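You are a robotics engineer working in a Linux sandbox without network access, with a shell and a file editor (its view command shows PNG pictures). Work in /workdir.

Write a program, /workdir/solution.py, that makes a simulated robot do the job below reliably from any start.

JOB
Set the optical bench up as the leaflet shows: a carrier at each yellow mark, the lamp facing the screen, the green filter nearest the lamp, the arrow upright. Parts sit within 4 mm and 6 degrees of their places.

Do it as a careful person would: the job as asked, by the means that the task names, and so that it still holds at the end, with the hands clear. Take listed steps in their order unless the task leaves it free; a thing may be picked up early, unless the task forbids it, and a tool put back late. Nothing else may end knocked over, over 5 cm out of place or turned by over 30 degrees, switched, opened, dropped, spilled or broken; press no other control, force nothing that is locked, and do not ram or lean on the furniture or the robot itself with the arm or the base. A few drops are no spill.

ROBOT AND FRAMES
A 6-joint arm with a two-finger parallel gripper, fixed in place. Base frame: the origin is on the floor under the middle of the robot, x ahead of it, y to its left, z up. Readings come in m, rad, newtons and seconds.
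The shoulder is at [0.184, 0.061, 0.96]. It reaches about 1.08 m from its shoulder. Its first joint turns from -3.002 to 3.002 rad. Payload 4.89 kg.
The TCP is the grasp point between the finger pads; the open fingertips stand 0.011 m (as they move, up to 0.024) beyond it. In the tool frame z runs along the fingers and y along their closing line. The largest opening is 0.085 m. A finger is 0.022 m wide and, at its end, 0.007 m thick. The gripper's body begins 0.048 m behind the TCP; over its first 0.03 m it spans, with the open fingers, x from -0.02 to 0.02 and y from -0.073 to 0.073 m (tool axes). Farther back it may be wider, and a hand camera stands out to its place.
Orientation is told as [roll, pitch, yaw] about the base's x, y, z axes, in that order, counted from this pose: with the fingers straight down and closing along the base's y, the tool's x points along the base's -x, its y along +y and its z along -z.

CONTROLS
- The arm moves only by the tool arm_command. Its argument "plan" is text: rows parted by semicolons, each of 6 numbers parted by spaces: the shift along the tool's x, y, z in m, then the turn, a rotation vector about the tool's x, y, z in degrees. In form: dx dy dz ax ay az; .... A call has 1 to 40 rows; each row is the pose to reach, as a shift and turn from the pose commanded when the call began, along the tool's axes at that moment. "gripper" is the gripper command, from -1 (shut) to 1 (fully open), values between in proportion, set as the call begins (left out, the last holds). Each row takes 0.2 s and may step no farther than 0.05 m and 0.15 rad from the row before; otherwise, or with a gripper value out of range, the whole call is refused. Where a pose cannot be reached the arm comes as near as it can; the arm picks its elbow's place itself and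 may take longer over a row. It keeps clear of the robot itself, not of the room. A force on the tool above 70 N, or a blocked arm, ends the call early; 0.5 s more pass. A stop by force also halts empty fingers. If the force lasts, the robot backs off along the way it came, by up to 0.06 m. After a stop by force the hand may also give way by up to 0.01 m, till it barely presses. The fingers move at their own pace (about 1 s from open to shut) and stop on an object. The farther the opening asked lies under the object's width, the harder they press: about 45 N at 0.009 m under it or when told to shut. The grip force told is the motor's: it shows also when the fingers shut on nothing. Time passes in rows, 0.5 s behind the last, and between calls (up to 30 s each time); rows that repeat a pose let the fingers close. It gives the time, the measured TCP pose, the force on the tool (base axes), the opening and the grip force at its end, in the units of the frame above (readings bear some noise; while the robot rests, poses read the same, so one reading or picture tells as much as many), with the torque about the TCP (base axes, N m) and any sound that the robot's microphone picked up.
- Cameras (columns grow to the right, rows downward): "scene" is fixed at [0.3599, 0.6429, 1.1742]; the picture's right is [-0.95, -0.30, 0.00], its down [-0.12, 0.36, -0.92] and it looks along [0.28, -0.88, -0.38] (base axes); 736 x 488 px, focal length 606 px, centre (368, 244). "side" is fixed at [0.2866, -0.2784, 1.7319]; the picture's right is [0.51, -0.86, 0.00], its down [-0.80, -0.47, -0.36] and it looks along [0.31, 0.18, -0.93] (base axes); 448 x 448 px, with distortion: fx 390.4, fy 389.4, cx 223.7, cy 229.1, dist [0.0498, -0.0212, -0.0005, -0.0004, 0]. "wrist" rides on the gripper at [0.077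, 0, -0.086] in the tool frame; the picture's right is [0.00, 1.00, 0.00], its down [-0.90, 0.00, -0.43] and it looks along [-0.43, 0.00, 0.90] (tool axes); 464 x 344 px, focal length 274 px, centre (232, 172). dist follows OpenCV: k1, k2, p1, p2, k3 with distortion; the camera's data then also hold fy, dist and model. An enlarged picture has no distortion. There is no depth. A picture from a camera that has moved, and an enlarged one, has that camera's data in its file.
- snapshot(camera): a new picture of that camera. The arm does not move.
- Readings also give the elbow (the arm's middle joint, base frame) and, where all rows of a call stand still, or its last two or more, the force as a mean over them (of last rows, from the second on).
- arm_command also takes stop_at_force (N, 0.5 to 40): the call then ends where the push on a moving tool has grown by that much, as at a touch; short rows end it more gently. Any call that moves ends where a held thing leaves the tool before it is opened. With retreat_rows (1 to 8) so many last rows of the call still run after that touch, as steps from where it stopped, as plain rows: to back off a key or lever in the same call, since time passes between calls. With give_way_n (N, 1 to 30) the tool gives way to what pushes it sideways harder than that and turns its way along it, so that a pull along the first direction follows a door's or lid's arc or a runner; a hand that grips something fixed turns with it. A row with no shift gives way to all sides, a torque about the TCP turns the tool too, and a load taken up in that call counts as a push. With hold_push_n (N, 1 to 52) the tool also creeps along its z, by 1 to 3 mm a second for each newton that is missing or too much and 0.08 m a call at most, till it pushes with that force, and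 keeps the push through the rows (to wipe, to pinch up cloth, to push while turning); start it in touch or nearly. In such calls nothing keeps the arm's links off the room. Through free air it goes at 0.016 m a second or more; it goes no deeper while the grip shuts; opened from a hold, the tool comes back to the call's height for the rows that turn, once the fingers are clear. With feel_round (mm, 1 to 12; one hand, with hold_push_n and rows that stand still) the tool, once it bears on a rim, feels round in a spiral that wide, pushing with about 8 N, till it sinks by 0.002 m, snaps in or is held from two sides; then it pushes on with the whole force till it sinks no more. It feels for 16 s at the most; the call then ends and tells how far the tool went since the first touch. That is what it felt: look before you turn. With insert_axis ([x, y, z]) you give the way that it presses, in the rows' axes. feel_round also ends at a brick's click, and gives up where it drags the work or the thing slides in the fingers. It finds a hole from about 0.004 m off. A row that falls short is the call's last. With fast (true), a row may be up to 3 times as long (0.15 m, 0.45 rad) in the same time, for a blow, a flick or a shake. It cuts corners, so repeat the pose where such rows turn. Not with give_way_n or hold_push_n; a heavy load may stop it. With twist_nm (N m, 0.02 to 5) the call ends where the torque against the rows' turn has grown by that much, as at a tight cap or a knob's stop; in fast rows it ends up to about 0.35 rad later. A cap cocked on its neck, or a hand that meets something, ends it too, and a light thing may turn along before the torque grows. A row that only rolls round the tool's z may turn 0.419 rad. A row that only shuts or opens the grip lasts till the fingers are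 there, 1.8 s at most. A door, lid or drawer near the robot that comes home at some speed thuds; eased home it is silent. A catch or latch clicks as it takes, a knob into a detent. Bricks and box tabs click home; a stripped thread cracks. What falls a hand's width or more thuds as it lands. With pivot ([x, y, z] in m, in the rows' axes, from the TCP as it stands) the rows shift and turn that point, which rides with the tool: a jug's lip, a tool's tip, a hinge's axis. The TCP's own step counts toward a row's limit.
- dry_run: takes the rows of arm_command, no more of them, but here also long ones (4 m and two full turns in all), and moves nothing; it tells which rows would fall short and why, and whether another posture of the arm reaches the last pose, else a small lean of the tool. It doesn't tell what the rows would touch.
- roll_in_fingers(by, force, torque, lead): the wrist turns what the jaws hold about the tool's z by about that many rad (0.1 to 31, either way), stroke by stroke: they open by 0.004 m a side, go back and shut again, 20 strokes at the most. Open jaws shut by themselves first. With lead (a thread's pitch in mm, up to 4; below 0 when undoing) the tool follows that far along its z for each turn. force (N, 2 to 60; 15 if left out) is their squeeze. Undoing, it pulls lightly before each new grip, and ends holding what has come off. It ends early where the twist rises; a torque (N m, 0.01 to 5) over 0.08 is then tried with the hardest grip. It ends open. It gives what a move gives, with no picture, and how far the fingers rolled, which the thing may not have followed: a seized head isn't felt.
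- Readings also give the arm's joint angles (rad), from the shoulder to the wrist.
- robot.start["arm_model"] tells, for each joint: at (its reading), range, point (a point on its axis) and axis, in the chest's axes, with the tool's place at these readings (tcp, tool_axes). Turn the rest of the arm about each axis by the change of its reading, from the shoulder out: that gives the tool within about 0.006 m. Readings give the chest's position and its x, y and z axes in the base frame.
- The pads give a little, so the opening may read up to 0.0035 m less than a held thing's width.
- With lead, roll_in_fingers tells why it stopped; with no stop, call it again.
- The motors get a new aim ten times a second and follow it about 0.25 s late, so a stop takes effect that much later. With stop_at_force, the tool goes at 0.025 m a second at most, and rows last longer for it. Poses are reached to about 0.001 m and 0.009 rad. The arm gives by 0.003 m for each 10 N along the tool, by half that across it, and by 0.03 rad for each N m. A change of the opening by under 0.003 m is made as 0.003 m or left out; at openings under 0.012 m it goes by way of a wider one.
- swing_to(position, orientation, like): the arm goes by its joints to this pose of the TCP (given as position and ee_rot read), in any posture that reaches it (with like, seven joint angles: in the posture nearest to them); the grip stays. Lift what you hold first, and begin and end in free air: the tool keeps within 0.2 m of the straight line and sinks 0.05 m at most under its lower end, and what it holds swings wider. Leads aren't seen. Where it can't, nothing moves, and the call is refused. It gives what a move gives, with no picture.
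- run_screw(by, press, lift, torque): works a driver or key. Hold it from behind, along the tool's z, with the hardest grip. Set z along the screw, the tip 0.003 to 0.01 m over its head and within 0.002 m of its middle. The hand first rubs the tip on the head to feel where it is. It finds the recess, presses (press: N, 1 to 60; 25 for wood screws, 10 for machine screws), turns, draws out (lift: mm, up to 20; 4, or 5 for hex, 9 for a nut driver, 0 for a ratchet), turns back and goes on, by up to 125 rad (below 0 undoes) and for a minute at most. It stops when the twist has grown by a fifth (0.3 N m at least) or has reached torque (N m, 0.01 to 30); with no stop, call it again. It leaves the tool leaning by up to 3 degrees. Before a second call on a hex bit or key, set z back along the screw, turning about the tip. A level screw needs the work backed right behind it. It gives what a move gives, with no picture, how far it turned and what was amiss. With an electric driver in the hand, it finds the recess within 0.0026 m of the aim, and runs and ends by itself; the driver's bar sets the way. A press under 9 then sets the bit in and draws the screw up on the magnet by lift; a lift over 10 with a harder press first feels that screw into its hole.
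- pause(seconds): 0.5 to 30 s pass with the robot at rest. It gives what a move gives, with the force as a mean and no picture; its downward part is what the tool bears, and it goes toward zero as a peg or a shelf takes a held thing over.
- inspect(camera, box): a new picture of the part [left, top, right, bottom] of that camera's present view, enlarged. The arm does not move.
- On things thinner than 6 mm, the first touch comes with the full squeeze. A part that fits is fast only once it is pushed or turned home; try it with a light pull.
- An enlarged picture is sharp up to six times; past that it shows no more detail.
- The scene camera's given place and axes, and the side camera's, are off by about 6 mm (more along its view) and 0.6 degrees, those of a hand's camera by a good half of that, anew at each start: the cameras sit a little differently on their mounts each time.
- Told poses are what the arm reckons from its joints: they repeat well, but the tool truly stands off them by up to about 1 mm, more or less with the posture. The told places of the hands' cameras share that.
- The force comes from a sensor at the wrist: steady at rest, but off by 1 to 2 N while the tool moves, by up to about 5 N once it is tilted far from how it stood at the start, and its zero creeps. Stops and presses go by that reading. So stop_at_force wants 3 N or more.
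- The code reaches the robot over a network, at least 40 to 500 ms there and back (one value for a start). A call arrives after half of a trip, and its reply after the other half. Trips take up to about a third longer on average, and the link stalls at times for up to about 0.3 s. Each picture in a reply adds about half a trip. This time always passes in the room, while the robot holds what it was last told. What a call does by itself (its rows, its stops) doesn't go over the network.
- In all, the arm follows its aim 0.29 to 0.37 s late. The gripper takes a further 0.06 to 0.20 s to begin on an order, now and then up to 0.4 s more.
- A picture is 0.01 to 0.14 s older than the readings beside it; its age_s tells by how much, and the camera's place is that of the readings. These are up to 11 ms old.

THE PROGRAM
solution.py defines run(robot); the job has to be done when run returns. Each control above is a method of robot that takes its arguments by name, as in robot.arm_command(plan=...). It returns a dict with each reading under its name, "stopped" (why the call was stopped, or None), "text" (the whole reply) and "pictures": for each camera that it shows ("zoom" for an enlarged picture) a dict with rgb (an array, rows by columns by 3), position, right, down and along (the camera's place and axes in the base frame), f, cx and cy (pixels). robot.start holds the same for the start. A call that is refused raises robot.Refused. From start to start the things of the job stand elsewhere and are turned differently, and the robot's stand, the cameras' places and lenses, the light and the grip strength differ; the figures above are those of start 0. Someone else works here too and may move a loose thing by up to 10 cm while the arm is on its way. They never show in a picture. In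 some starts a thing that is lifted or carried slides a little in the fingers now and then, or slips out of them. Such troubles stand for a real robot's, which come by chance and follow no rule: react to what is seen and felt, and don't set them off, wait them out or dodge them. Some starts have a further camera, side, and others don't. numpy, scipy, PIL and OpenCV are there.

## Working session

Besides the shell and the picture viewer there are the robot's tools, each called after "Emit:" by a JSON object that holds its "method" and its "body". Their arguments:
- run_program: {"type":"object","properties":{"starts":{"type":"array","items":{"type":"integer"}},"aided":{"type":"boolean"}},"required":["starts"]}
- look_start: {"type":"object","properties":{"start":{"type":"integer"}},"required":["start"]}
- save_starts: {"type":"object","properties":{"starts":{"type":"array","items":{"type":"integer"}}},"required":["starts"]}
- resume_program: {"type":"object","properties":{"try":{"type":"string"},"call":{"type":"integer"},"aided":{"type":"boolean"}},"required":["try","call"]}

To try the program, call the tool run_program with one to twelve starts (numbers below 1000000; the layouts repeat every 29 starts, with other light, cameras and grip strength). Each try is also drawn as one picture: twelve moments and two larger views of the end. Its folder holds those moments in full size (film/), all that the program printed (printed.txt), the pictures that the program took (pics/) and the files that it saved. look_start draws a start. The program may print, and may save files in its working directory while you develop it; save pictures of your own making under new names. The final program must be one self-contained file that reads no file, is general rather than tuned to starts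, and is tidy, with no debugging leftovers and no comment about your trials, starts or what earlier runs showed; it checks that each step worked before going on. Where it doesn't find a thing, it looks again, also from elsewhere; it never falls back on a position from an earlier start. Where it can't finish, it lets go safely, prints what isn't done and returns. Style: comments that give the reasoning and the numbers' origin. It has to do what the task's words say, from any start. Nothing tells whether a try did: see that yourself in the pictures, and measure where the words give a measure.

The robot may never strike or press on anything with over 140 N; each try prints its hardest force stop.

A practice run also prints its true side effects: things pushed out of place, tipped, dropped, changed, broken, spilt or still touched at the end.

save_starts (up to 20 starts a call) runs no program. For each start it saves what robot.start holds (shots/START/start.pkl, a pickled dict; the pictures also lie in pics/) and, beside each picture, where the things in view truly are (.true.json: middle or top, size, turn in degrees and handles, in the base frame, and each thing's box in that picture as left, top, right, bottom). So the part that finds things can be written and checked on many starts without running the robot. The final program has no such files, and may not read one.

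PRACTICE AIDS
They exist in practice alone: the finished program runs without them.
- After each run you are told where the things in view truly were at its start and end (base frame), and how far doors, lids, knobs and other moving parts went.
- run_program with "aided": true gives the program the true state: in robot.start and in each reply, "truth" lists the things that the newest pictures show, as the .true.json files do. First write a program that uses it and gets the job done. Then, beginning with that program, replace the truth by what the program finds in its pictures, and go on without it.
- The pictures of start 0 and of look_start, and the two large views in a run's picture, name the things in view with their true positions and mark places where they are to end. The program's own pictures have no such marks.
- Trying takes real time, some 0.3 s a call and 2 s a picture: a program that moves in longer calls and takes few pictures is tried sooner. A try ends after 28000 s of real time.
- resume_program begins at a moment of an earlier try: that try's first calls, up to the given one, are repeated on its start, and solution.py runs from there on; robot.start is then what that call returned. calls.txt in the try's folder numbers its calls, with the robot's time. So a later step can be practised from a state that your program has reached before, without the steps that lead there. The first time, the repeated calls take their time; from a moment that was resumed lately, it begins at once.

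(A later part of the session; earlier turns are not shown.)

```bash
cd /workdir && ls && cat resume.json 2>/dev/null | head -50 && wc -l src/*.py solution.py
```

```text
W0.pkl
W1.pkl
__pycache__
chk.py
dims.py
drops.txt
dv.py
e1.py
e2.py
e3.py
e4.py
e5.py
e6.py
e7.py
ed.py
lay.py
lib.py
lib0.py
lost.pkl
m1.py
m2.py
m3.py
mk.sh
mont.py
pics
res.py
resume.json
rl.py
runs
shots
solution.py
src
src_v1
src_v2
src_v3
src_v4
src_v5
src_v6
st.sh
start0
t1.py
t10.py
t11.py
t12.py
t13.py
t14.py
t15.py
t16.py
t17.py
t18.py
t2.py
t20.py
t21.py
t22.py
t23.py
t24.py
t25.py
t26.py
t27.py
t28.py
t29.py
t3.py
t30.py
t31.py
t32.py
t33.py
t34.py
t35.py
t36.py
t4.py
t5.py
t6.py
t7.py
t8.py
t9.py
tt.py
x1.py
x2.py
x3.py
["019_start595", 245, "c=S['carrier 5'];d=-unit(S['rail'].pose[:3,0]*[1,1,0])\nz=unit(d*0.5-Z*0.866);best=None\nfor s in (1,-1):\n    y=s*np.cross(Z,d);R=np.column_stack([np.cross(y,z),y,z])\n    tip=c.pose[:3,3]+0.026*Z-0.035*d\n    T=pose(R,tip-fingertip(0)*z);g=j.planner.clearance(T,0)\n    _p('clear',g)\n    if best is None or g>best[0]: best=g,T\nT=best[1]\nj.travel(backed(T,0.06),0);arm.slide_to(T,0.005,5)\narm.slide_to(shifted(T,0.027*d),0.001,12)\narm.slide_to(T,0.005);arm.slide_to(backed(T,0.06),0.005)\nj.get_bearings=lambda:None\nj.run()\n"]    77 src/a_base.py
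   175 src/b_shape.py
    49 src/c_hand.py
    66 src/d_kin.py
   226 src/e_vision.py
   229 src/f_parts.py
   167 src/g_search.py
   352 src/h_scene.py
   403 src/i_plan.py
   105 src/j_arm.py
   453 src/k_job.py
    45 src/x_explore.py
   115 src/z_debug.py
  2417 solution.py
  4879 total
```

Emit:
{"method": "resume_program", "body": {"try": "019_start595", "call": 578}}

```text
start 595: the program ran to its end; ended at 1637 s after 110 calls; force stops 0; side effects: none; picture: runs/023_start595/film.png
truly, at the start (base frame, m): bench rail middle [0.651, -0.162, 0.757], turned -89.0 degrees; rail carrier middle [0.53, -0.207, 0.762], turned 25.0 degrees; rail carrier middle [0.539, -0.278, 0.762], turned -119.0 degrees; rail carrier middle [0.473, -0.397, 0.762], turned -38.0 degrees; rail carrier middle [0.52, -0.466, 0.762], turned 49.0 degrees; rail carrier middle [0.666, -0.499, 0.762], turned -107.0 degrees; single frame middle [0.755, 0.102, 0.784], turned -90.0 degrees; bench lamp middle [0.823, -0.02, 0.758], turned 19.0 degrees; mounted lens middle [0.755, -0.08, 0.791], turned -90.0 degrees; wide frame middle [0.478, 0.135, 0.784], turned -84.0 degrees; double frame middle [0.483, -0.105, 0.754], turned 110.0 degrees; arrow target middle [0.833, -0.184, 0.771], turned -101.0 degrees; picture screen middle [0.814, -0.277, 0.773], turned -101.0 degrees; aperture plate middle [0.796, -0.37, 0.771], turned -101.0 degrees; colour filter middle [0.781, -0.449, 0.771], turned -101.0 degrees
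truly, at the end (base frame, m): bench rail middle [0.651, -0.162, 0.757], turned -89.0 degrees; rail carrier middle [0.652, 0.038, 0.784], turned -89.0 degrees; rail carrier middle [0.653, -0.043, 0.784], turned -89.0 degrees; rail carrier middle [0.654, -0.122, 0.784], turned -89.0 degrees; rail carrier middle [0.655, -0.193, 0.784], turned 91.0 degrees; rail carrier middle [0.657, -0.33, 0.784], turned -89.0 degrees; single frame middle [0.654, -0.122, 0.823], turned -179.0 degrees; bench lamp middle [0.652, 0.036, 0.828], turned 1.0 degrees; mounted lens middle [0.655, -0.193, 0.83], turned -179.0 degrees; wide frame middle [0.657, -0.33, 0.823], turned -179.0 degrees; double frame middle [0.653, -0.043, 0.823], turned -179.0 degrees; arrow target middle [0.654, -0.051, 0.852], turned -179.0 degrees; picture screen middle [0.658, -0.33, 0.854], turned -179.0 degrees; aperture plate middle [0.655, -0.121, 0.852], turned -179.0 degrees; colour filter middle [0.654, -0.033, 0.852], turned -179.0 degrees; plate holder middle [0.807, -0.316, 0.748], turned -101.0 degrees
1420 carrier 5: no grip on the carrier 5 is free
1463 carrier 5: no grip on the carrier 5 is free
1637 Not done: the carrier 5 is not at its place.
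END 52 pics 325 cpu 177 MB
```

```bash
cd /workdir && cat runs/023_start595/log.txt | tail -80
```

```text
1333.0|   1 clear 0.00964258307705488
1333.0|   1 clear 0.00964258307705488
1335.3|   1    jaws 0.0 -> 0.0 32N [1.0, 0.1, 1.2]
1355.9|   1 == carrier 1
1368.5|   3   find carrier 1 v3 0.64 ([0.6527, 0.0362, 0.7848], 0)
1368.5|   3    fit carrier 1 v3 q 0.84 d [0.  0.  0.1] [ 0.  -0.1 -0. ]
1368.5|   3   mis 0.19 [0.1 0.3 0.7] [0.1 0.1 0.1]
1368.5|   3 == carrier 2
1379.8|   4   find carrier 2 v6 0.58 ([0.6538, -0.0445, 0.785], 0)
1379.8|   4    fit carrier 2 v6 q 0.80 d [-0.   0.1  0. ] [-0.  -0.2 -0. ]
1379.8|   4   mis 0.30 [0.7 0.2 0.9] [-0.1  0.3 -0.1]
1379.8|   4 == carrier 3
1390.8|   5   find carrier 3 v9 0.63 ([0.6548, -0.1234, 0.7849], 0)
1390.8|   5    fit carrier 3 v9 q 0.84 d [0.  0.  0.1] [-0.  -0.1 -0. ]
1390.8|   5   mis 0.28 [-0.5 -0.   1. ] [-0.2 -0.1 -0.4]
1390.8|   5 == carrier 4
1403.5|   6   find carrier 4 v12 0.68 ([0.6563, -0.1942, 0.7844], 0)
1403.5|   6    fit carrier 4 v12 q 0.84 d [0.  0.  0.1] [-0. -0. -0.]
1403.5|   6   mis 0.21 [0.4 0.5 0.5] [-0.2 -0.3  0.1]
1403.5|   6 == carrier 5
1419.6|   8   find carrier 5 v15 0.65 ([0.6579, -0.3313, 0.7848], 0)
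1419.6|   8    fit carrier 5 v15 q 0.76 d [-0. -0.  0.] [-0.1 -0.   0. ]
1419.6| 151   NO PLAN
1419.6| 151   DRAG None
carrier 5: no grip on the carrier 5 is free
1462.7| 152   find carrier 5 v18 0.61 ([0.658, -0.3316, 0.7848], 0)
1462.7| 153    fit carrier 5 v18 q 0.72 d [-0.  -0.   0.1] [ 0.1 -0.1 -0. ]
1462.7| 294   NO PLAN
1462.7| 294   DRAG None
carrier 5: no grip on the carrier 5 is free
1462.7| 294 == lamp
1504.4| 298   find lamp v21 0.89 ([0.6529, 0.0346, 0.8283], 1)
1504.4| 299    fit lamp v21 q 0.88 d [-1.1 -0.   0. ] [-0.1  3.1  0. ]
1504.4| 299   mis 0.56 [ 3.5  0.1 -0.2] [-0.6 -3.3  0.2]
1504.4| 299 == double frame
1517.1| 300   find double frame v24 0.67 ([0.654, -0.0438, 0.8234], 0)
1517.1| 300    fit double frame v24 q 0.89 d [ 0. -0. -0.] [ 0. -0.  0.]
1517.1| 300   mis 0.25 [ 0.2  0.7 -0.7] [ 0.  -0.  -0.1]
1517.1| 300 == single frame
1528.1| 302   find single frame v27 0.77 ([0.6548, -0.1232, 0.8235], 0)
1528.1| 302    fit single frame v27 q 0.87 d [0. 0. 0.] [ 0. -0.  0.]
1528.1| 302   mis 0.16 [-0.   0.3 -0.6] [0.1 0.  0.2]
1528.1| 302 == lens
1540.8| 306   find lens v30 0.73 ([0.6562, -0.1947, 0.8314], 0)
1540.8| 306    fit lens v30 q 0.84 d [0. 0. 0.] [ 0.  -0.2 -0. ]
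1540.8| 306   mis 0.14 [ 0.1 -0.5  0.2] [-0.  -0.3  0. ]
1540.8| 306 == wide frame
1555.7| 310   find wide frame v33 0.40 ([0.6581, -0.3319, 0.8238], 0)
1555.7| 310    fit wide frame v33 q 0.58 d [ 0. -0. -0.] [ 0.  -0.  -0.1]
1569.6| 315   find wide frame v36 0.39 ([0.6581, -0.3317, 0.8234], 0)
1569.6| 315    fit wide frame v36 q 0.61 d [ 0. -0. -0.] [-0. -0. -0.]
1584.4| 318   find wide frame v39 0.36 ([0.658, -0.3318, 0.824], 0)
1584.4| 318    fit wide frame v39 q 0.61 d [-0.1  0.   0.1] [ 0.1  0.1 -0. ]
1584.4| 318   mis 0.08 [-0.  -0.1  0.2] [0.1 0.  0.1]
1584.4| 318 == filter
1598.8| 319   find filter v42 0.47 ([0.6543, -0.0346, 0.8528], 0)
1598.8| 319    fit filter v42 q 0.79 d [-0.   0.1 -0.1] [0.2 0.  0.1]
1598.8| 319   mis 0.13 [0.4 0.1 0.3] [0.1 0.1 0.2]
1598.8| 319 == arrow
1608.8| 321   find arrow v45 0.48 ([0.6547, -0.0526, 0.8527], 0)
1608.8| 321    fit arrow v45 q 0.81 d [ 0.  -0.1 -0. ] [-0.2 -0.1 -0. ]
1608.8| 321   mis 0.19 [0.8 0.4 0.3] [ 0.2 -0.2  0.1]
1608.8| 321 == aperture
1620.7| 322   find aperture v48 0.57 ([0.6554, -0.1229, 0.8525], 0)
1620.7| 322    fit aperture v48 q 0.77 d [ 0. -0. -0.] [-0.  -0.1  0. ]
1620.7| 322   mis 0.17 [ 0.7  0.  -0.1] [-0.5 -0.1 -0. ]
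1620.7| 322 == screen
1631.5| 325   find screen v51 0.44 ([0.6586, -0.3311, 0.8548], 0)
1631.5| 325    fit screen v51 q 0.72 d [ 0.1  0.1 -0.2] [ 0.2 -0.1 -0. ]
1631.5| 325   mis 0.33 [ 0.8  1.1 -0.6] [ 0.3 -0.  -0. ]
Not done: the carrier 5 is not at its place.
1637.3| 325 END
```

```bash
cd /workdir && cat src/k_job.py
```

```text
# ---------------------------------------------------------------- the job

# The leaflet's steps in their order: each part, and what it goes onto or into.
STEPS = {f"carrier {n}": "rail" for n in range(1, 6)} | {
    "lamp": "carrier 1", "double frame": "carrier 2", "single frame": "carrier 3",
    "lens": "carrier 4", "wide frame": "carrier 5", "filter": "double frame",
    "arrow": "double frame", "aperture": "single frame", "screen": "wide frame"}

# How deep each kind of foot goes in, and how far off it may be as it enters: the grooves
# have 0.5 mm of play and no lead-in, while posts and the ridge have 2 mm tapers.
DEPTH = {"channel": 0.012, "post": 0.022, "plate": 0.038}
AIM = {"channel": 0.9 * MM, "post": 0.9 * MM, "plate": 0.25 * MM}
# Pads that hold a slide aslant meet the frame before the slide is home: it is let go up to
# 12 mm early then, with over two thirds of it guided by the grooves.
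SPARE = {"channel": [0], "post": [0], "plate": [0, 0.008, 0.012]}
SQUEEZE = 0.009     # how far under a part's width the jaws are sent, for their full force
# A picture that shows too little of a thing can leave a fit without a solution.
MISHAPS = Trouble, ValueError


class Job:
    def __init__(self, robot):
        self.arm, self.scene = Arm(robot), Scene()
        self.planner = Planner(self.arm.model, self.scene)
        self.part = self.grip = None        # what the hand holds, and how
        self.held = self.anchor = None      # its pose in the tool frame: now, and since it last slid
        self.origin = None                  # where it was taken from
        self.doubts = False                 # whether something unforeseen calls for taking stock
        self.laps = 0                       # overviews so far
        self.given_up = set()               # parts that get no more tries in this round

    # ------------------------------------------------------------ moving and looking

    def travel(self, goal, opening=None):
        """Go to a pose through free air."""
        if self.arm.model.inverse(self.arm.pose, 1.5 * SLACK) is None:
            self.arm.ease()
        load = (self.part, self.held) if self.part else None
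        opening_then = self.arm.opening if opening is None else opening
        path = self.planner.route(self.arm.pose, goal, opening_then, load)
        if path is None:
            raise NoWay("no free way")
        if opening_then < self.arm.opening - 0.005:
            self.arm.jaws(opening)
        if not self.arm.follow(path + [goal], opening):
            self.doubts = True
            self.arm.ease()
            raise Trouble("the arm was stopped on its way")

    def overview(self):
        """Pictures of the whole table from two arcs round the robot, 0.2 m above its shoulder;
        they show each spot from at least two sides. Each lap looks from slightly elsewhere."""
        base, views = self.arm.model.base, []
        aside, inward = [(0, 0), (5, 0.05), (-5, -0.04)][self.laps % 3]
        self.laps += 1
        for radius, tilt, bearings in [(0.47 - inward, 8, np.linspace(38, -57, 6)),
                                       (0.76 - abs(inward), 3, np.linspace(-57, 27, 8))]:
            for bearing in bearings + aside:
                R = turn(Z, bearing)
                goal = pose(R @ turn(Y, tilt) @ DOWN, base + R @ [radius, 0, 0.19])
                if self.scene.height is None:
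                    above = self.planner.raised(self.arm.pose, goal[2, 3])
                    path = line(self.arm.pose, above, 0.035) + self.planner.arc(above, goal)
                    self.arm.follow(path + [goal], FULL_OPENING)
                else:
                    with contextlib.suppress(NoWay):
                        self.travel(goal, FULL_OPENING)
                views.append(self.arm.picture())
        return views

    def close_ups(self, thing, points, distance_to=0.23, spin=0):
        """Enlarged pictures of some points of a thing, from up to three sides."""
        middle = (points.min(0) + points.max(0)) / 2
        some = points[::len(points) // 60 + 1]
        views = []
        for tool in self.planner.looks(middle, some, 3, self.scene.solids(thing), self.arm.pose,
                                       distance_to, spin):
            with contextlib.suppress(NoWay):
                self.travel(tool, FULL_OPENING)
                views.append(self.arm.picture(middle + 1.15 * (points - middle)))
        return views

    def get_bearings(self):
        """Find the table and the rail, in up to three laps, and then the rest."""
        views = []
        for _ in range(3):
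            try:
                views += self.overview()
                self.arm.optics.learn_tint(views)
                self.scene.find_table(views)
                if self.scene.find_rail(views):
                    return self.survey(views)
            except MISHAPS as trouble:
                print(f"Looking round: {trouble}")
        raise Trouble("the rail is not to be seen")

    def survey(self, views):
        """Measure the camera's seat on the rail's edges, and find all things in an overview."""
        scene = self.scene
        rail, leaflet = scene["rail"], scene["leaflet"]
        scene.height = rail.pose[2, 3]
        scene.locate(leaflet, views)        # the one thing tall enough to be in the way
        # Only a turn of the wrist tells a camera that sits aside from a rail that lies aside.
        end = apply(rail.pose, rail.shape.skin[rail.shape.skin[:, 0] < -0.13])
        ends = [view for spin in (-115, 0, 115) for view in self.close_ups(rail, end, 0.28, spin)]
        for _ in range(2):
            rail.pose = calibrate(self.arm.optics, rail.shape, rail.pose, views + ends)
            scene.read_marks(views)
        scene.find_table(views, rail.pose[2, 3])
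        leaflet.pose = None
        scene.take_stock(views)
        # The carriers are alike: number them along the rail, which keeps their ways short.
        carriers = [scene[name] for name, base in STEPS.items() if base == "rail"]
        found = sorted((c.pose for c in carriers if c.pose is not None),
                       key=lambda T: (inv(rail.pose) @ T)[0, 3])
        for carrier, T in itertools.zip_longest(carriers, found):
            carrier.pose = T

    def look_for(self, thing, but_not=()):
        """Take stock of the whole table anew. A thing that is missing gets a closer look round
        its trace, from other sides each time."""
        views, self.doubts = self.overview(), False
        if thing.pose is None and thing.trace is not None:
            patch = grid(*(thing.trace[:2, None] + np.linspace(-0.1, 0.1, 5)), [self.scene.height])
            views += self.close_ups(thing, patch.reshape(-1, 3), 0.3, 60 * (self.laps % 3 - 1))
        self.scene.take_stock(views, {thing: but_not})

    def examine(self, thing):
        """Measure a part's pose from close by. If it is not there, look for it all over.
        A good fit has over two thirds of its edges matched; a poorer one needs a second look."""
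        scene, mistaken = self.scene, []
        for attempt in range(5):
            if thing.pose is None:
                self.look_for(thing, mistaken)
            if thing.pose is None:
                continue
            expected = thing.middle
            if thing.trace is None:
                thing.trace = expected
            views = self.close_ups(thing, apply(thing.pose, thing.shape.skin),
                                   spin=(0, 45, -45)[attempt % 3])
            T, score = scene.find(thing, views, expected) if len(views) > 1 else (None, 0)
            if score < 0.22:
                thing.pose = None
                mistaken.append(expected)
                continue
            thing.pose, quality = refine(thing.shape, T, views, scene.solids(thing), FREE,
                                         blurs=(0.6, 0.4, 0.3))
            if np.linalg.norm(thing.middle - expected) > 0.02:
                self.look_for(thing)        # someone has been here, and may have moved more
            elif quality > (0.66 if attempt < 2 else 0.5):
                thing.trace = thing.middle
                return
            elif quality < 0.5:
                thing.pose = None
        raise Impasse(f"the {thing.name} is not to be found")

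    # ------------------------------------------------------------ places

    def goals(self, part):
        """The poses in which a part is at its place, given where its base is now."""
        rail, base = self.scene["rail"].pose, self.scene[STEPS[part.name]]
        if base.pose is None:
            raise Trouble(f"the {base.name} is gone")
        along = unit(rail[:3, 0] * [1, 1, 0])
        level = np.column_stack([along, np.cross(Z, along), Z])
        if part.foot == "channel":
            mark = self.scene.marks[list(STEPS).index(part.name)]
            T = pose(level, apply(rail, np.array([mark, 0, 0.022])))
        elif part.foot == "post":
            # The part's +y, which is where the lamp shines, points up the scale to the screen.
            T = pose(level @ turn(Z, -90), apply(base.pose, np.array(base.seats["post"][0]) * MM))
        else:
            grooves = [base.pose @ pose(p=np.array(seat) * MM) for seat in base.seats["plate"]]
            T = (min if part.name == "filter" else max)(grooves, key=lambda T: T[:3, 3] @ along)
        return [T @ twin for twin in part.twins]

    def misplacement(self, part):
        """How far a part is from its place, as a share of the 4 mm and 6 degrees allowed."""
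        return min(max(np.linalg.norm(apply(T, part.shape.middle) - part.middle) / 0.004,
                       angle(T, part.pose) / 6) for T in self.goals(part))

    # ------------------------------------------------------------ picking and placing

    def pick(self, part, grip, room):
        """Take a part and lift it clear. It is looked at again just before the jaws go round
        it, since it may have been moved."""
        arm, scene = self.arm, self.scene

        def look():
            view, solids = arm.picture(apply(part.pose, part.shape.corners)), scene.solids(part)
            if len(view.edges(part.shape, part.pose, solids)[0]) < 25:
                return      # something else is in the camera's way
            T, quality = refine(part.shape, part.pose, [view], solids,
                                (0.7, 0.7, 0.4, 0.4, 0.4, 0.5), blurs=(1, 0.6, 0.35))
            if quality < 0.4:
                raise Trouble(f"the {part.name} is no longer where it was")
            part.pose = T

        hover = backed(part.pose @ grip.tool, RUN_UP)
        self.travel(hover, grip.opened(room))
        look()
        try:
            if not arm.slide_to(part.pose @ grip.tool, 0.005, TOUCH):
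                self.doubts = True
                raise Trouble(f"the hand met something on its way to the {part.name}")
            look()
            arm.settle(part.pose @ grip.tool, 0.9 * MM)
            if part.foot == "plate" and bottom(part.shape, part.pose) > part.middle[2] - 0.003:
                # The pads barely reach a slide that lies flat, so they feel for what is under it.
                arm.jaws(grip.opened(2.5 * MM))
                arm.slide_to(shifted(arm.pose, -0.002 * Z), 0.0004, 3)
            arm.jaws(grip.width - SQUEEZE)
            if not -min(0.0045, grip.width / 2) < arm.opening - grip.width < 0.003:
                arm.jaws(grip.opened(room))
                raise Trouble(f"the jaws did not close squarely on the {part.name}")
        except Trouble:
            arm.slide_to(hover, 0.008)
            raise
        self.part, self.grip, self.origin = part, grip, part.pose
        self.held = self.anchor = inv(arm.pose) @ part.pose
        # An upright part may stand in a seat, which it leaves along its own axis.
        standing = upright(part.pose)
        way_out = None if standing else self.planner.escape(arm.pose, arm.opening, (part, self.held))
        if way_out is None:
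            up = part.pose[:3, 2] if standing else Z
            way_out = line(arm.pose, shifted(arm.pose, RUN_UP * up), 0.005)
        if not arm.follow(way_out, touch=20):
            raise Trouble(f"the {part.name} did not come up")
        self.sight()

    def holds(self):
        """Whether the part is still between the jaws; empty, they close further."""
        return self.arm.opening > self.grip.width - min(0.005, self.grip.width / 2)

    def let_go(self, room):
        """Open the jaws and draw the hand back along the fingers."""
        part, self.part = self.part, None
        part.pose = self.arm.pose @ self.held
        part.trace = part.middle
        self.arm.jaws(self.grip.opened(room))
        self.arm.slide_to(backed(self.arm.pose, RUN_UP), 0.008)

    def sight(self, base=None):
        """Measure how the part sits in the jaws, and in the same picture where its base is:
        what the camera gets wrong about the one, it gets wrong about the other."""
        arm, part, scene = self.arm, self.part, self.scene
        if not self.holds():
            raise Trouble(f"the {part.name} has slipped out")
        points = apply(arm.pose @ self.anchor, part.shape.corners)
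        view = arm.picture(np.vstack([points + 0.008 * Z, points - (0.04 if base else 0.015) * Z]))
        T, quality, slid = scene.in_jaws(part, self.grip, arm.pose @ self.anchor, view)
        if quality < 0.35:
            raise Trouble(f"the {part.name} is not to be seen in the jaws")
        part.pose, self.held = T, inv(arm.pose) @ T
        if slid:
            self.anchor = self.held
        if base is not None:
            play = (0.7, 0.7, 0.3, 0.4, 0.4, 0.6) if base.pinches else (1, 1, 0.2, 0.02, 0.02, 0.05)
            T, quality = refine(base.shape, base.pose, [view], scene.solids(base), play,
                                blurs=(1.5, 1, 0.6, 0.35, 0.25))
            if quality < 0.3:
                self.doubts = True
                raise Trouble(f"the {base.name} is no longer where it was")
            base.pose = T

    def insert(self, seat, base=None, spare=0):
        """Lower the held part into a seat, a function that gives the part's pose there, but for
        the last `spare` metres. Where it stands up on a rim, lift it, look again and try a
        little to one side."""
        arm, part = self.arm, self.part
        depth = DEPTH[part.foot]

        def tool(height, aside=(0, 0)):
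            return seat() @ pose(p=(*aside, height)) @ inv(self.held)

        def short():
            return (inv(seat()) @ arm.pose @ self.held)[2, 3]

        self.travel(tool(depth + 0.016))
        self.sight(base)
        if self.planner.clearance(tool(spare), arm.opening, but=part) < 0:
            raise Trouble(f"the {part.name} has slid too far in the jaws")
        asides = [(0, 0)] * 3 + [(0, 1), (0, -1), (1, 0), (-1, 0), (1, 1), (-1, -1), (1, -1), (-1, 1)]
        for aside in np.array(asides) * 2 * AIM[part.foot]:
            arm.slide_to(tool(depth + 0.002, aside), 0.003, TOUCH)
            self.sight(base)
            arm.settle(tool(depth + 0.002, aside), AIM[part.foot])
            entered, near = tool(depth - 0.004, aside), tool(spare + 0.002, aside)
            arm.follow(line(arm.pose, entered, 0.001) + line(entered, near, 0.003)
                       + line(near, tool(spare - 0.0015, aside), 0.0005), touch=TOUCH)
            if short() > spare + 0.003:
                self.sight()
            # Over half way in, a part is guided and sinks home by itself.
            if short() < 0.45 * depth:
                return
            arm.slide_to(shifted(arm.pose, (depth + 0.003 - short()) * Z), 0.004)
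        raise Trouble(f"the {part.name} does not go in")

    def lay_down(self, goal):
        """Lower the held part until it touches what is under it."""
        arm = self.arm
        self.travel(shifted(goal, 0.025 * Z) @ inv(self.held))
        self.sight()
        near, through = (shifted(goal, by * Z) @ inv(self.held) for by in (0.003, -0.003))
        arm.follow(line(arm.pose, near, 0.004, 2) + line(near, through, 0.0006), touch=4)

    def put_back(self):
        if self.part.foot != "channel" and upright(self.origin):
            self.insert(lambda: self.origin)
        else:
            self.lay_down(self.origin)

    def set_aside(self):
        """Set the part down just as it hangs in the jaws: on the bare table, if a way is free."""
        arm = self.arm
        corners = apply(arm.pose @ self.held, self.part.shape.corners)
        foot = np.r_[corners.mean(0)[:2], corners[:, 2].min()]
        for spot in self.planner.free_spots(self.part):
            with contextlib.suppress(NoWay):
                self.travel(shifted(arm.pose, spot + 0.04 * Z - foot))
                break
        lowest = bottom(self.part.shape, arm.pose @ self.held)
        arm.slide_to(shifted(arm.pose, (self.scene.height - 0.02 - lowest) * Z), 0.003, 4)

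    def unload(self):
        """Empty the hand after a trouble."""
        part = self.part
        for way in self.put_back, self.set_aside, self.set_aside:
            self.arm.jaws(self.grip.width - SQUEEZE)
            if not self.holds():
                part.trace = apply(self.arm.pose @ self.held, part.shape.middle)
                part.trace[2] = self.scene.height + 0.03
                self.part = part.pose = None
                self.doubts = True
                self.arm.slide_to(backed(self.arm.pose, 0.02), 0.008, TOUCH)
                return
            try:
                way()
                break
            except Trouble as trouble:
                print(f"{part.name}: {trouble}")
        self.let_go(4 * MM)

    def drag(self, part):
        """Draw a part that no grip reaches into the open, with the shut fingertips on it."""
        arm, plan = self.arm, self.planner.drag(part)
        if plan is None:
            raise Impasse(f"no grip on the {part.name} is free")
        tool, shift = plan
        self.travel(backed(tool, RUN_UP), 0)
        self.doubts = True      # it may shove other things
        arm.slide_to(backed(tool, 0.008), 0.005, TOUCH)
        if not arm.slide_to(backed(tool, -0.008), 0.001, 3):
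            start = arm.pose
            arm.follow(line(start, shifted(start, shift), 0.003), push=4)
            part.pose = shifted(part.pose, (arm.pose - start)[:3, 3])
            part.trace = part.middle
        arm.slide_to(backed(arm.pose, RUN_UP), 0.008)

    def move(self, part):
        """One handover: to the part's place, or to the table if it has to be gripped anew."""
        home = self.goals(part)
        goals = [shifted(T, spare * Z) for spare in SPARE[part.foot] for T in home]
        move = self.planner.next_move(part, goals)
        if move is None:
            self.drag(part)
            return
        _, grip, room, goal, room_after = move
        try:
            self.pick(part, grip, room)
            if any(goal is T for T in goals):
                self.insert(lambda: min(self.goals(part), key=lambda T: angle(T, goal)),
                            self.scene[STEPS[part.name]], goal[2, 3] - home[0][2, 3])
            else:
                self.lay_down(goal)
        except Trouble:
            distrust(part, grip)
            raise
        self.let_go(room_after)

    def take_off(self, part):
        """Lay a part on the table to free its base, or first a part that stands in it."""
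        while self.scene.riders(part):
            part = self.scene.riders(part)[0]
        self.examine(part)
        move = self.planner.handover(part, part.pose, self.planner.stops(part), MOST_LEAN, {})
        if move is None:
            raise Impasse(f"no grip on the {part.name} is free")
        _, grip, room, goal, room_after = move
        self.pick(part, grip, room)
        self.lay_down(goal)
        self.let_go(room_after)

    def fit(self, part):
        """Bring a part to its place, once its base is seen at its own. Returns how many times
        the part was handled, or None if it is not at its place in the end."""
        base, troubles = self.scene[STEPS[part.name]], collections.Counter()
        for handled in range(0 if part in self.given_up else 10):
            try:
                if self.part:
                    self.unload()
                if self.doubts:
                    self.look_for(part)
                self.examine(part)
                riders = self.scene.riders(part)
                # What is yet to bear other parts has to leave them some of the allowance.
                limit = 0.55 if part.seats and not riders and handled < 6 else 0.9
                if base.pose is not None and self.misplacement(part) < limit:
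                    return handled
                if base.pinches and self.fit(base) is None:
                    break
                if riders:
                    self.take_off(riders[0])
                else:
                    self.move(part)
            except MISHAPS as trouble:
                print(f"{part.name}: {trouble}")
                troubles[str(trouble)] += 1
                # Chance may strike thrice, but a part that stays hidden or blocked is no chance.
                if troubles[str(trouble)] == (2 if isinstance(trouble, Impasse) else 4):
                    break
        self.given_up.add(part)
        return None

    def withdraw(self):
        """End with an empty hand, well above the bench."""
        if self.part:
            self.unload()
        self.travel(self.planner.raised(self.arm.pose, self.scene.height + 0.35))

    def run(self):
        """Work through the steps, then check them all again until nothing needs handling."""
        handled = dict.fromkeys(STEPS)
        try:
            self.get_bearings()
            for _ in range(4):
                self.given_up.clear()
                handled = {name: self.fit(self.scene[name]) for name in STEPS}
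                if not any(handled.values()):
                    break
            self.withdraw()
        except Trouble as trouble:
            print(f"Stopped: {trouble}.")
        for name, times in handled.items():
            if times is None:
                print(f"Not done: the {name} is not at its place.")


def run(robot):
    Job(robot).run()
```

```bash
cd /workdir && cat src/i_plan.py
```

```text
# ---------------------------------------------------------------- planning grips and ways

class Grip:
    """A way to hold a part: the tool's pose in the part's frame, and the width between the
    pads. `rank` is 0 for the surest pinch, deep between the pads."""

    def __init__(self, tool, point, width, rank):
        self.tool, self.point, self.width, self.rank = tool, point, width, rank

    def opened(self, room):
        """The opening that leaves this much room on each side. The jaws reach openings under
        12 mm only by way of wider ones."""
        return float(np.clip(self.width + 2 * room, 0.013, FULL_OPENING))


def grazing(thing, R, point, width):
    """Tool poses with the axes R for a part that lies flat, so low that a pad can only get
    at it with one corner. That corner goes just over the table, under the pinch's point."""
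    for up in thing.rests[:, 2]:
        height = point @ up - (thing.shape.corners @ up).min()
        level, slope, down = up @ R
        if abs(slope) < 0.05 and down < -0.45 and height < 0.011 * abs(level) + 0.006:
            corner = R @ [-0.011 * np.sign(level), 0, fingertip(width)]
            middle = R[:, 2] * fingertip(width)
            # The more upright the hand, the more of the pad's end reaches the part.
            aim = middle + (corner - middle) * min(1, 2 * abs(level))
            yield pose(R, point - aim - up * ((corner - aim) @ up + 0.9 * height))


@functools.lru_cache(maxsize=None)
def grips(thing):
    """All of a part's pinches, from every side and at several depths, where the nearly closed
    hand is clear of the rest of the part."""
    found = []
    for rank, axis, point, width in thing.pinches:
        hand = hand_shape(round(width / MM) + 4)
        square_on = unit(np.cross(axis, X if abs(axis @ X) < 0.5 else Y))
        for degrees, sign in itertools.product(np.arange(0, 360, 7.5), (1, -1)):
            z = turn(axis, degrees) @ square_on
            R = np.column_stack([np.cross(sign * axis, z), sign * axis, z])
            tools = [(pose(R, point + z * (bite * MM - fingertip(width))), 0.6 * depth)
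                     for depth, bite in enumerate((14, 10, 7, 4))]
            tools += [(tool, 2.4) for tool in grazing(thing, R, point, width)]
            found += [Grip(tool, point, width, rank + extra) for tool, extra in tools
                      if separation(hand, tool, thing.shape, np.eye(4)) > 1.2 * MM]
    return found


def distrust(thing, grip):
    """Make a grip that has failed, and those much like it, a little less liked."""
    for other in grips(thing):
        if other.width == grip.width and angle(other.tool, grip.tool) < 20:
            other.rank += 1


def lean(tool):
    """Degrees between the fingers and straight down."""
    return np.degrees(np.arccos(np.clip(-tool[2, 2], -1, 1)))


def upright(T):
    return T[2, 2] > 0.99


def backed(tool, by):
    return shifted(tool, -by * tool[:3, 2])


RUN_UP = 0.05       # the straight part of the way to and from a grip: longer than any post
MOST_LEAN = 62      # degrees; beyond that the wrist comes as low as the fingertips
TALLEST = 0.145     # the top of the screen at its place, over the table
SLACK = 0.3         # the share of its spare reach that the arm keeps on ways between chosen poses


class Planner:
    """Chooses grips, looks and ways that the arm reaches and that keep clear of the scene."""

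    def __init__(self, model, scene):
        self.model, self.scene = model, scene

    @staticmethod
    def movers(tool, opening, load):
        """The hand and its load, a part with its pose in the tool frame, as shapes with poses."""
        hand = hand_shape(round(max(opening, 0) / MM)), tool
        return [hand, (load[0].shape, tool @ load[1])] if load else [hand]

    def clearance(self, tool, opening, but=None, load=None, low=True):
        """The least gap between the arm and the table or the things `but` one; below zero
        where the arm cannot go. The table's height is known well, so it counts as 2 mm lower.
        But unless the arm has to be `low`, it counts as far higher, for things that have been
        put on it unseen."""
        q = self.model.inverse(tool, SLACK)
        if q is None:
            return -1
        but = load[0] if load else but
        movers = self.movers(tool, opening, load)
        wrist = self.model.forward(q)[1][1:]        # three housings of 60 mm radius
        least = min(wrist[:, 2].min() - 0.06, *(bottom(*m) for m in movers)) - self.scene.height
        if but is not None:     # a part that seems to sink into the table shows it to be lower
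            least += np.clip(self.scene.height - bottom(but.shape, but.pose), 0, 0.003)
        least = least + 0.002 if low else 0.4 * least
        for other in self.scene.others(but):
            if least > -3 * MM:
                least = min(least, other.shape.gap(apply(inv(other.pose), wrist)).min() - 0.06,
                            *(separation(*mover, other.shape, other.pose) for mover in movers))
        return min(least, FAR)

    def comfort(self, thing, T, grip, room):
        """The least gap that the hand keeps at the part in pose T: coming or leaving along
        the fingers, `room` open on each side, and closed on it while it is raised from a seat.
        A part that lies somewhere must have a way out."""
        tool, wide, least = T @ grip.tool, grip.opened(room), FAR
        lying = T is thing.pose and not upright(T)
        stages = [(tool, grip.width), (tool, wide)]
        stages += [(backed(tool, by), wide) for by in (0.012, 0.027, RUN_UP)]
        stages += [(shifted(tool, by * Z), grip.width) for by in (0.02, RUN_UP) if not lying]
        for at, opening in stages:
            least = min(least, self.clearance(at, opening, but=thing))
            if least < 1.5 * MM or self.model.inverse(at) is None:
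                return -1
        hand = hand_shape(round(wide / MM))
        own = min(separation(hand, backed(grip.tool, by), thing.shape, np.eye(4))
                  for by in (0, 0.012, 0.027))
        if own < 1.5 * MM or lying and not self.escape(tool, grip.width, (thing, inv(grip.tool))):
            return -1
        return least

    def escape(self, tool, opening, load=None):
        """Poses on a way up from tight quarters, without turning, till hand and load are above
        the tallest part; or None. It is a best-first search of a 6 mm lattice, in which a gap
        under 5 mm counts as a detour, and the gap may not shrink at first and has to grow."""
        step = 6 * MM
        lowest = min(bottom(*mover) for mover in self.movers(tool, opening, load))
        top = max(1, (self.scene.height + TALLEST + 0.02 - lowest) / step)
        first = np.clip(self.clearance(tool, opening, load=load), -0.015, 0)
        queue, seen = [(0, 0, [(0, 0, 0)])], set()
        while queue and len(seen) < 800:
            _, cost, way = heapq.heappop(queue)
            if way[-1] in seen:
                continue
            seen.add(way[-1])
            offset = step * np.array(way[-1])
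            gap = self.clearance(shifted(tool, offset), opening, load=load)
            if way[1:] and gap < min(2 * MM, first - MM + 0.1 * np.linalg.norm(offset)):
                continue
            if way[-1][2] >= top:
                return [shifted(tool, step * np.array(cell)) for cell in way[1:]]
            for move in itertools.product((-1, 0, 1), (-1, 0, 1), (0, 1)):
                cell = tuple(a + b for a, b in zip(way[-1], move))
                then = cost + np.linalg.norm(move) + 4 * max(0, 1 - gap / (5 * MM))
                heapq.heappush(queue, (then - 3 * cell[2], then, way + [cell]))
        return None

    def handover(self, thing, start, goals, most_lean, known):
        """The cheapest grip that takes a part from its pose to one of the goals, as (cost,
        grip, room at the start, goal, room at the goal), or None. The lower a goal, the better.
        `known` keeps the checks."""
        def fit(T, grip):
            """The cost of tight quarters at one end, and the room to open the jaws by."""
            key = T.tobytes(), id(grip)
            if key not in known:
                known[key] = np.inf, None
                for room, cost in (8 * MM, 0), (4 * MM, 0.5):
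                    gap = self.comfort(thing, T, grip, room)
                    cost += 2 * max(0, 1 - gap / (5 * MM)) if gap > 0 else np.inf
                    known[key] = min(known[key], (cost, room), key=lambda option: option[0])
                    if cost < 0.5:
                        break
            return known[key]

        options = []
        every = grips(thing)
        tools = np.array([g.tool[:3, :3] for g in every])
        lowest = min([goal[2, 3] for goal in goals], default=0)
        for goal in goals:
            costs = np.array([g.rank for g in every]) + 200 * (goal[2, 3] - lowest)
            for T in start, goal:
                _, slope, down = (T[2, :3] @ tools).T
                leans = np.degrees(np.arccos(np.clip(-down, -1, 1)))
                costs += np.where(leans < most_lean, (leans / 33)**2 + 8 * slope**2, np.inf)
            options += [(costs[k], every[k], goal) for k in np.flatnonzero(costs < 16)]
        best = None
        for cost, grip, goal in sorted(options, key=lambda option: option[0]):
            if best and cost >= best[0]:
                break
            if any(self.model.inverse(T @ grip.tool) is None for T in (start, goal)):
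                continue
            cost += self.awkwardness(thing, grip, start, goal)
            rooms = []
            for T in start, goal:
                if cost < (best[0] if best else np.inf):
                    extra, room = fit(T, grip)
                    cost, rooms = cost + extra, rooms + [room]
            if cost < (best[0] if best else np.inf):
                best = cost, grip, rooms[0], goal, rooms[1]
        return best

    def awkwardness(self, thing, grip, start, goal):
        """Extra cost for a long turn of the wrist, and for a round part whose post the camera
        would not see: nothing else shows how such a part is turned in the jaws."""
        spin = sum(abs(self.model.inverse(T @ grip.tool)[5]) for T in (start, goal))
        eye = (grip.tool @ CAMERA)[:3, 3]
        blind = thing.shape.round.any() and hidden(
            np.array([[0, 0, 0.008]]) + 0.008 * unit(eye), eye, [(thing.shape.pieces, np.eye(4))])[0]
        return 0.03 * spin + 4 * blind

    def free_spots(self, thing):
        """Places on the bare table for laying a part down: roomy, and at an easy reach."""
        spots = self.scene.bare
        room = np.min([t.shape.gap(apply(inv(t.pose), spots + 0.015 * Z))
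                       for t in self.scene.others(thing)], axis=0)
        room = np.minimum(room, -self.scene.off_table(spots))
        reach = np.linalg.norm((spots - self.model.base)[:, :2], axis=1)
        merit = np.where(room > 0.055, np.minimum(room, 0.11) - 0.15 * np.abs(reach - 0.62) + 1, -1)
        return best_apart(spots, merit, 2, 0.12)

    def laid(self, thing, R, spots, step):
        """Poses in which a part, tilted as in R, touches the table at the spots, with a turn
        of `step` degrees from each to the next."""
        shape = thing.shape
        height = -((shape.corners - shape.middle) @ R[2]).min()
        return [pose(turn(Z, yaw) @ R, spot + height * Z - turn(Z, yaw) @ R @ shape.middle)
                for spot in spots for yaw in range(0, 360, step)]

    def stops(self, thing, tallest=1.45):
        """Poses in which a part could be laid down, turned any way: on those of its sides on
        which it is under `tallest` times as tall as on its broadest."""
        shape, spots = thing.shape, self.free_spots(thing)
        heights = -(thing.rests[:, 2] @ (shape.corners - shape.middle).T).min(1)
        return [T for R in thing.rests[heights < tallest * heights.min()]
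                for T in self.laid(thing, R, spots, 30)]

    def first_of_several(self, thing, goals, stops, least, known):
        """The first handover of the shortest chain to the goals by way of some of the `stops`,
        if its dearest handover costs under `least`. Or None."""
        best = None
        for _ in range(3):
            # A part never lies quite as planned, so later handovers keep some lean in hand.
            onward = [(self.handover(thing, T, goals, MOST_LEAN - 3, known), T) for T in stops]
            stops = [T for second, T in onward if not second]
            onward = sorted(((second[0], T) for second, T in onward if second), key=lambda o: o[0])
            for then, T in onward:
                first = then < least and self.handover(thing, thing.pose, [T], MOST_LEAN, known)
                if first and max(first[0], then) + 0.2 * first[0] < least:
                    best, least = first, max(first[0], then) + 0.2 * first[0]
            if best or least < np.inf:
                break
            goals = [T for _, T in onward]
        return best

    def next_move(self, thing, goals):
        """The next handover towards the goals: straight there if the hand need not lean far
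        for that; else by way of the bare table, where the part is laid on a broad side or,
        failing that, stood on a narrower one; else just out into the open, tilted as it is."""
        known = {}
        direct = self.handover(thing, thing.pose, goals, MOST_LEAN, known)
        if direct and direct[0] < 8:
            return direct
        least = direct[0] - 2 if direct else np.inf
        for tallest in 1.45, 2.2:
            best = self.first_of_several(thing, goals, self.stops(thing, tallest), least, known)
            if best or direct:
                return best or direct
        spots = self.free_spots(thing)
        if any(np.linalg.norm((spots - thing.middle)[:, :2], axis=1) < 0.05):
            return None
        stops = self.laid(thing, thing.pose[:3, :3], spots, 45)
        return self.handover(thing, thing.pose, stops, MOST_LEAN, known)

    def drags(self, thing):
        """Level shifts that take a thing into the open without meeting anything, one for each
        direction and the best first: with room round its middle, a short way and an easy reach."""
        others = self.scene.others(thing)

        def gap(shift):
            T = shifted(thing.pose, shift)
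            return min(separation(thing.shape, T, t.shape, t.pose) for t in others)

        def merit(shift):
            middle = thing.middle + shift
            room = min(0.07, *(t.shape.gap(apply(inv(t.pose), middle[None]))[0] for t in others))
            reach = np.linalg.norm((middle - self.model.base)[:2])
            return room - 0.1 * np.linalg.norm(shift) - 0.3 * max(0, reach - 0.75)

        least, found = min(gap(0 * X), 0) - 1.5 * MM, []
        for degrees in np.arange(0, 360, 7.5):
            shifts = np.arange(0.005, 0.25, 0.005)[:, None] * (turn(Z, degrees) @ X)
            free = list(itertools.takewhile(lambda shift: gap(shift) > least
                                            and self.scene.off_table(thing.middle + shift) < -0.05,
                                            shifts))
            found += [max(free[2:], key=merit)] if free[2:] else []
        return sorted(found, key=merit, reverse=True)

    def drag(self, thing):
        """How to draw a part that lies somewhere into the open: the shut tool's pose on a face
        that looks up, as near the middle and as upright as may be, and the shift. Or None."""
        shape, T = thing.shape, thing.pose
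        points = apply(T, shape.skin[shape.normals @ T[2, :3] > 0.7])
        if upright(T) or not len(points):
            return None
        central = 1 - np.linalg.norm((points - thing.middle)[:, :2], axis=1)
        hands = [turn(Z, a) @ turn(X, tilt) @ turn(Z, yaw - a) @ DOWN for tilt in (0, 15, 30)
                 for a in range(0, 360, 45 if tilt else 360) for yaw in range(0, 360, 45)]

        def clear(poses):
            return all(self.clearance(at, 0, but=thing) > 2 * MM for at in poses)

        tools = [pose(R, point - fingertip(0) * R[:, 2])
                 for point in best_apart(points, central, 7, 0.016) for R in hands]
        tools = [tool for tool in tools if clear(backed(tool, by) for by in (0, 0.025, RUN_UP))
                 and separation(hand_shape(0), backed(tool, 0.008), shape, T) > 0]
        for shift, tool in itertools.product(self.drags(thing)[:12], tools[:60]):
            end = shifted(tool, shift)
            if clear([end, backed(end, RUN_UP)] + line(tool, end, 0.012)):
                return tool, shift
        return None

    def raised(self, tool, height):
        """A tool pose moved up to a height, and drawn in as far as the arm's reach needs."""
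        tool = shifted(tool, max(0, height - tool[2, 3]) * Z)
        inward = unit((self.model.base - tool[:3, 3]) * [1, 1, 0])
        for _ in range(30):
            if self.model.inverse(tool, 1.5 * SLACK) is not None:
                return tool
            tool = shifted(tool, 0.01 * inward)
        return None

    def arc(self, A, B):
        """Poses on the way from A to B on which all joints turn evenly, 35 mm apart at most."""
        qa, qb = self.model.inverse(A, SLACK), self.model.inverse(B, SLACK)
        path = [A]
        for share in np.linspace(0, 1, int(np.abs(qb - qa).sum() / 0.02) + 2):
            T = self.model.forward(qa + (qb - qa) * share)[0]
            if distance(T, path[-1]) > 0.022 or angle(T, path[-1]) > 6:
                path.append(T)
        return path[1:] + line(path[-1], B, 0.035)

    def hop(self, start, goal, opening, load):
        """The lowest way up, across and down between two poses that keeps 20 mm from
        everything, except near its ends. Or None."""
        gap = functools.partial(self.clearance, opening=opening, load=load, low=False)
        ends = [(T, max(gap(T), 0)) for T in (start, goal)]

        def clear(T):
            need = min([0.02] + [room - MM + 0.25 * distance(T, end) for end, room in ends])
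            return need <= 0 or gap(T) >= need

        low, high = sorted([start[2, 3], goal[2, 3]])
        for height in low, *(high + np.arange(0, 0.25, 0.025)):
            A, B = self.raised(start, height), self.raised(goal, height)
            if A is None or B is None:
                continue
            # The arm lags its aim and would cut the corners: a repeated pose lets it catch up.
            up = line(start, A, 0.035) + [A] if distance(start, A) > MM else []
            down = [B] + line(B, goal, 0.025) if distance(B, goal) > MM else []
            path = up + self.arc(A, B) + down
            if all(map(clear, path)):
                return path
        return None

    def route(self, start, goal, opening, load=None):
        """A way between two poses: a hop, if need be from and to the open air above them."""
        path = self.hop(start, goal, opening, load)
        if path is None:
            out, back = (self.escape(T, opening, load) for T in (start, goal))
            across = out and back and self.hop(out[-1], back[-1], opening, load)
            path = across and out + across + back[::-1] + [goal]
        return path

    def looks(self, point, points, n, solids, start, distance_to, spin):
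        """n tool poses that show the points round `point` from sides as different as the
        arm's reach and the solids in the way allow, in an order that keeps the way short.
        The wrist is turned by `spin` degrees from its easiest pose."""
        outward = np.degrees(np.arctan2(*(point - self.model.base)[1::-1]))
        upright = turn(Z, outward + spin) @ DOWN
        sight = unit(CAMERA[:3, :3] @ [0, -0.22, 1])     # through the picture above the fingers
        # What has not been found yet may stand anywhere, and be 0.1 m tall.
        floor = self.scene.height + 0.125 * any(t.pose is None for t in self.scene.things.values())
        options = []
        for tilt, around in [(0, 0), *itertools.product((22, 42, 58), range(0, 360, 45))]:
            way = turn(Z, outward + around) @ turn(Y, tilt) @ -Z
            R = Rotation.align_vectors([way], [upright @ sight])[0].as_matrix() @ upright
            for farther in 0, 0.06, 0.12:
                eye = point - (distance_to + farther) * way
                tool = pose(R, eye - R @ CAMERA[:3, 3])
                if (lean(tool) < MOST_LEAN and self.model.inverse(tool, 2) is not None
                        and bottom(*self.movers(tool, FULL_OPENING, None)[0]) > floor
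                        and self.clearance(tool, FULL_OPENING, low=False) > 0.02):
                    shown = 1 - hidden(points, eye, solids).mean()
                    options.append((tool, way, shown**2 * (1 - 4 * farther - 0.2 * (tilt > 45))))
                    break
        chosen = []
        while options and len(chosen) < n:
            def merit(option):
                apart = min([np.arccos(min(1, option[1] @ c[1])) for c in chosen]
                            or [1 - abs(option[1][2] + 0.75)])
                return min(apart, 1.1) * option[2] - 0.0003 * lean(option[0])

            chosen.append(options.pop(int(np.argmax([merit(o) for o in options]))))
        return min(itertools.permutations([c[0] for c in chosen]), key=lambda order: sum(
            distance(a, b) for a, b in zip((start, *order), order)))
```

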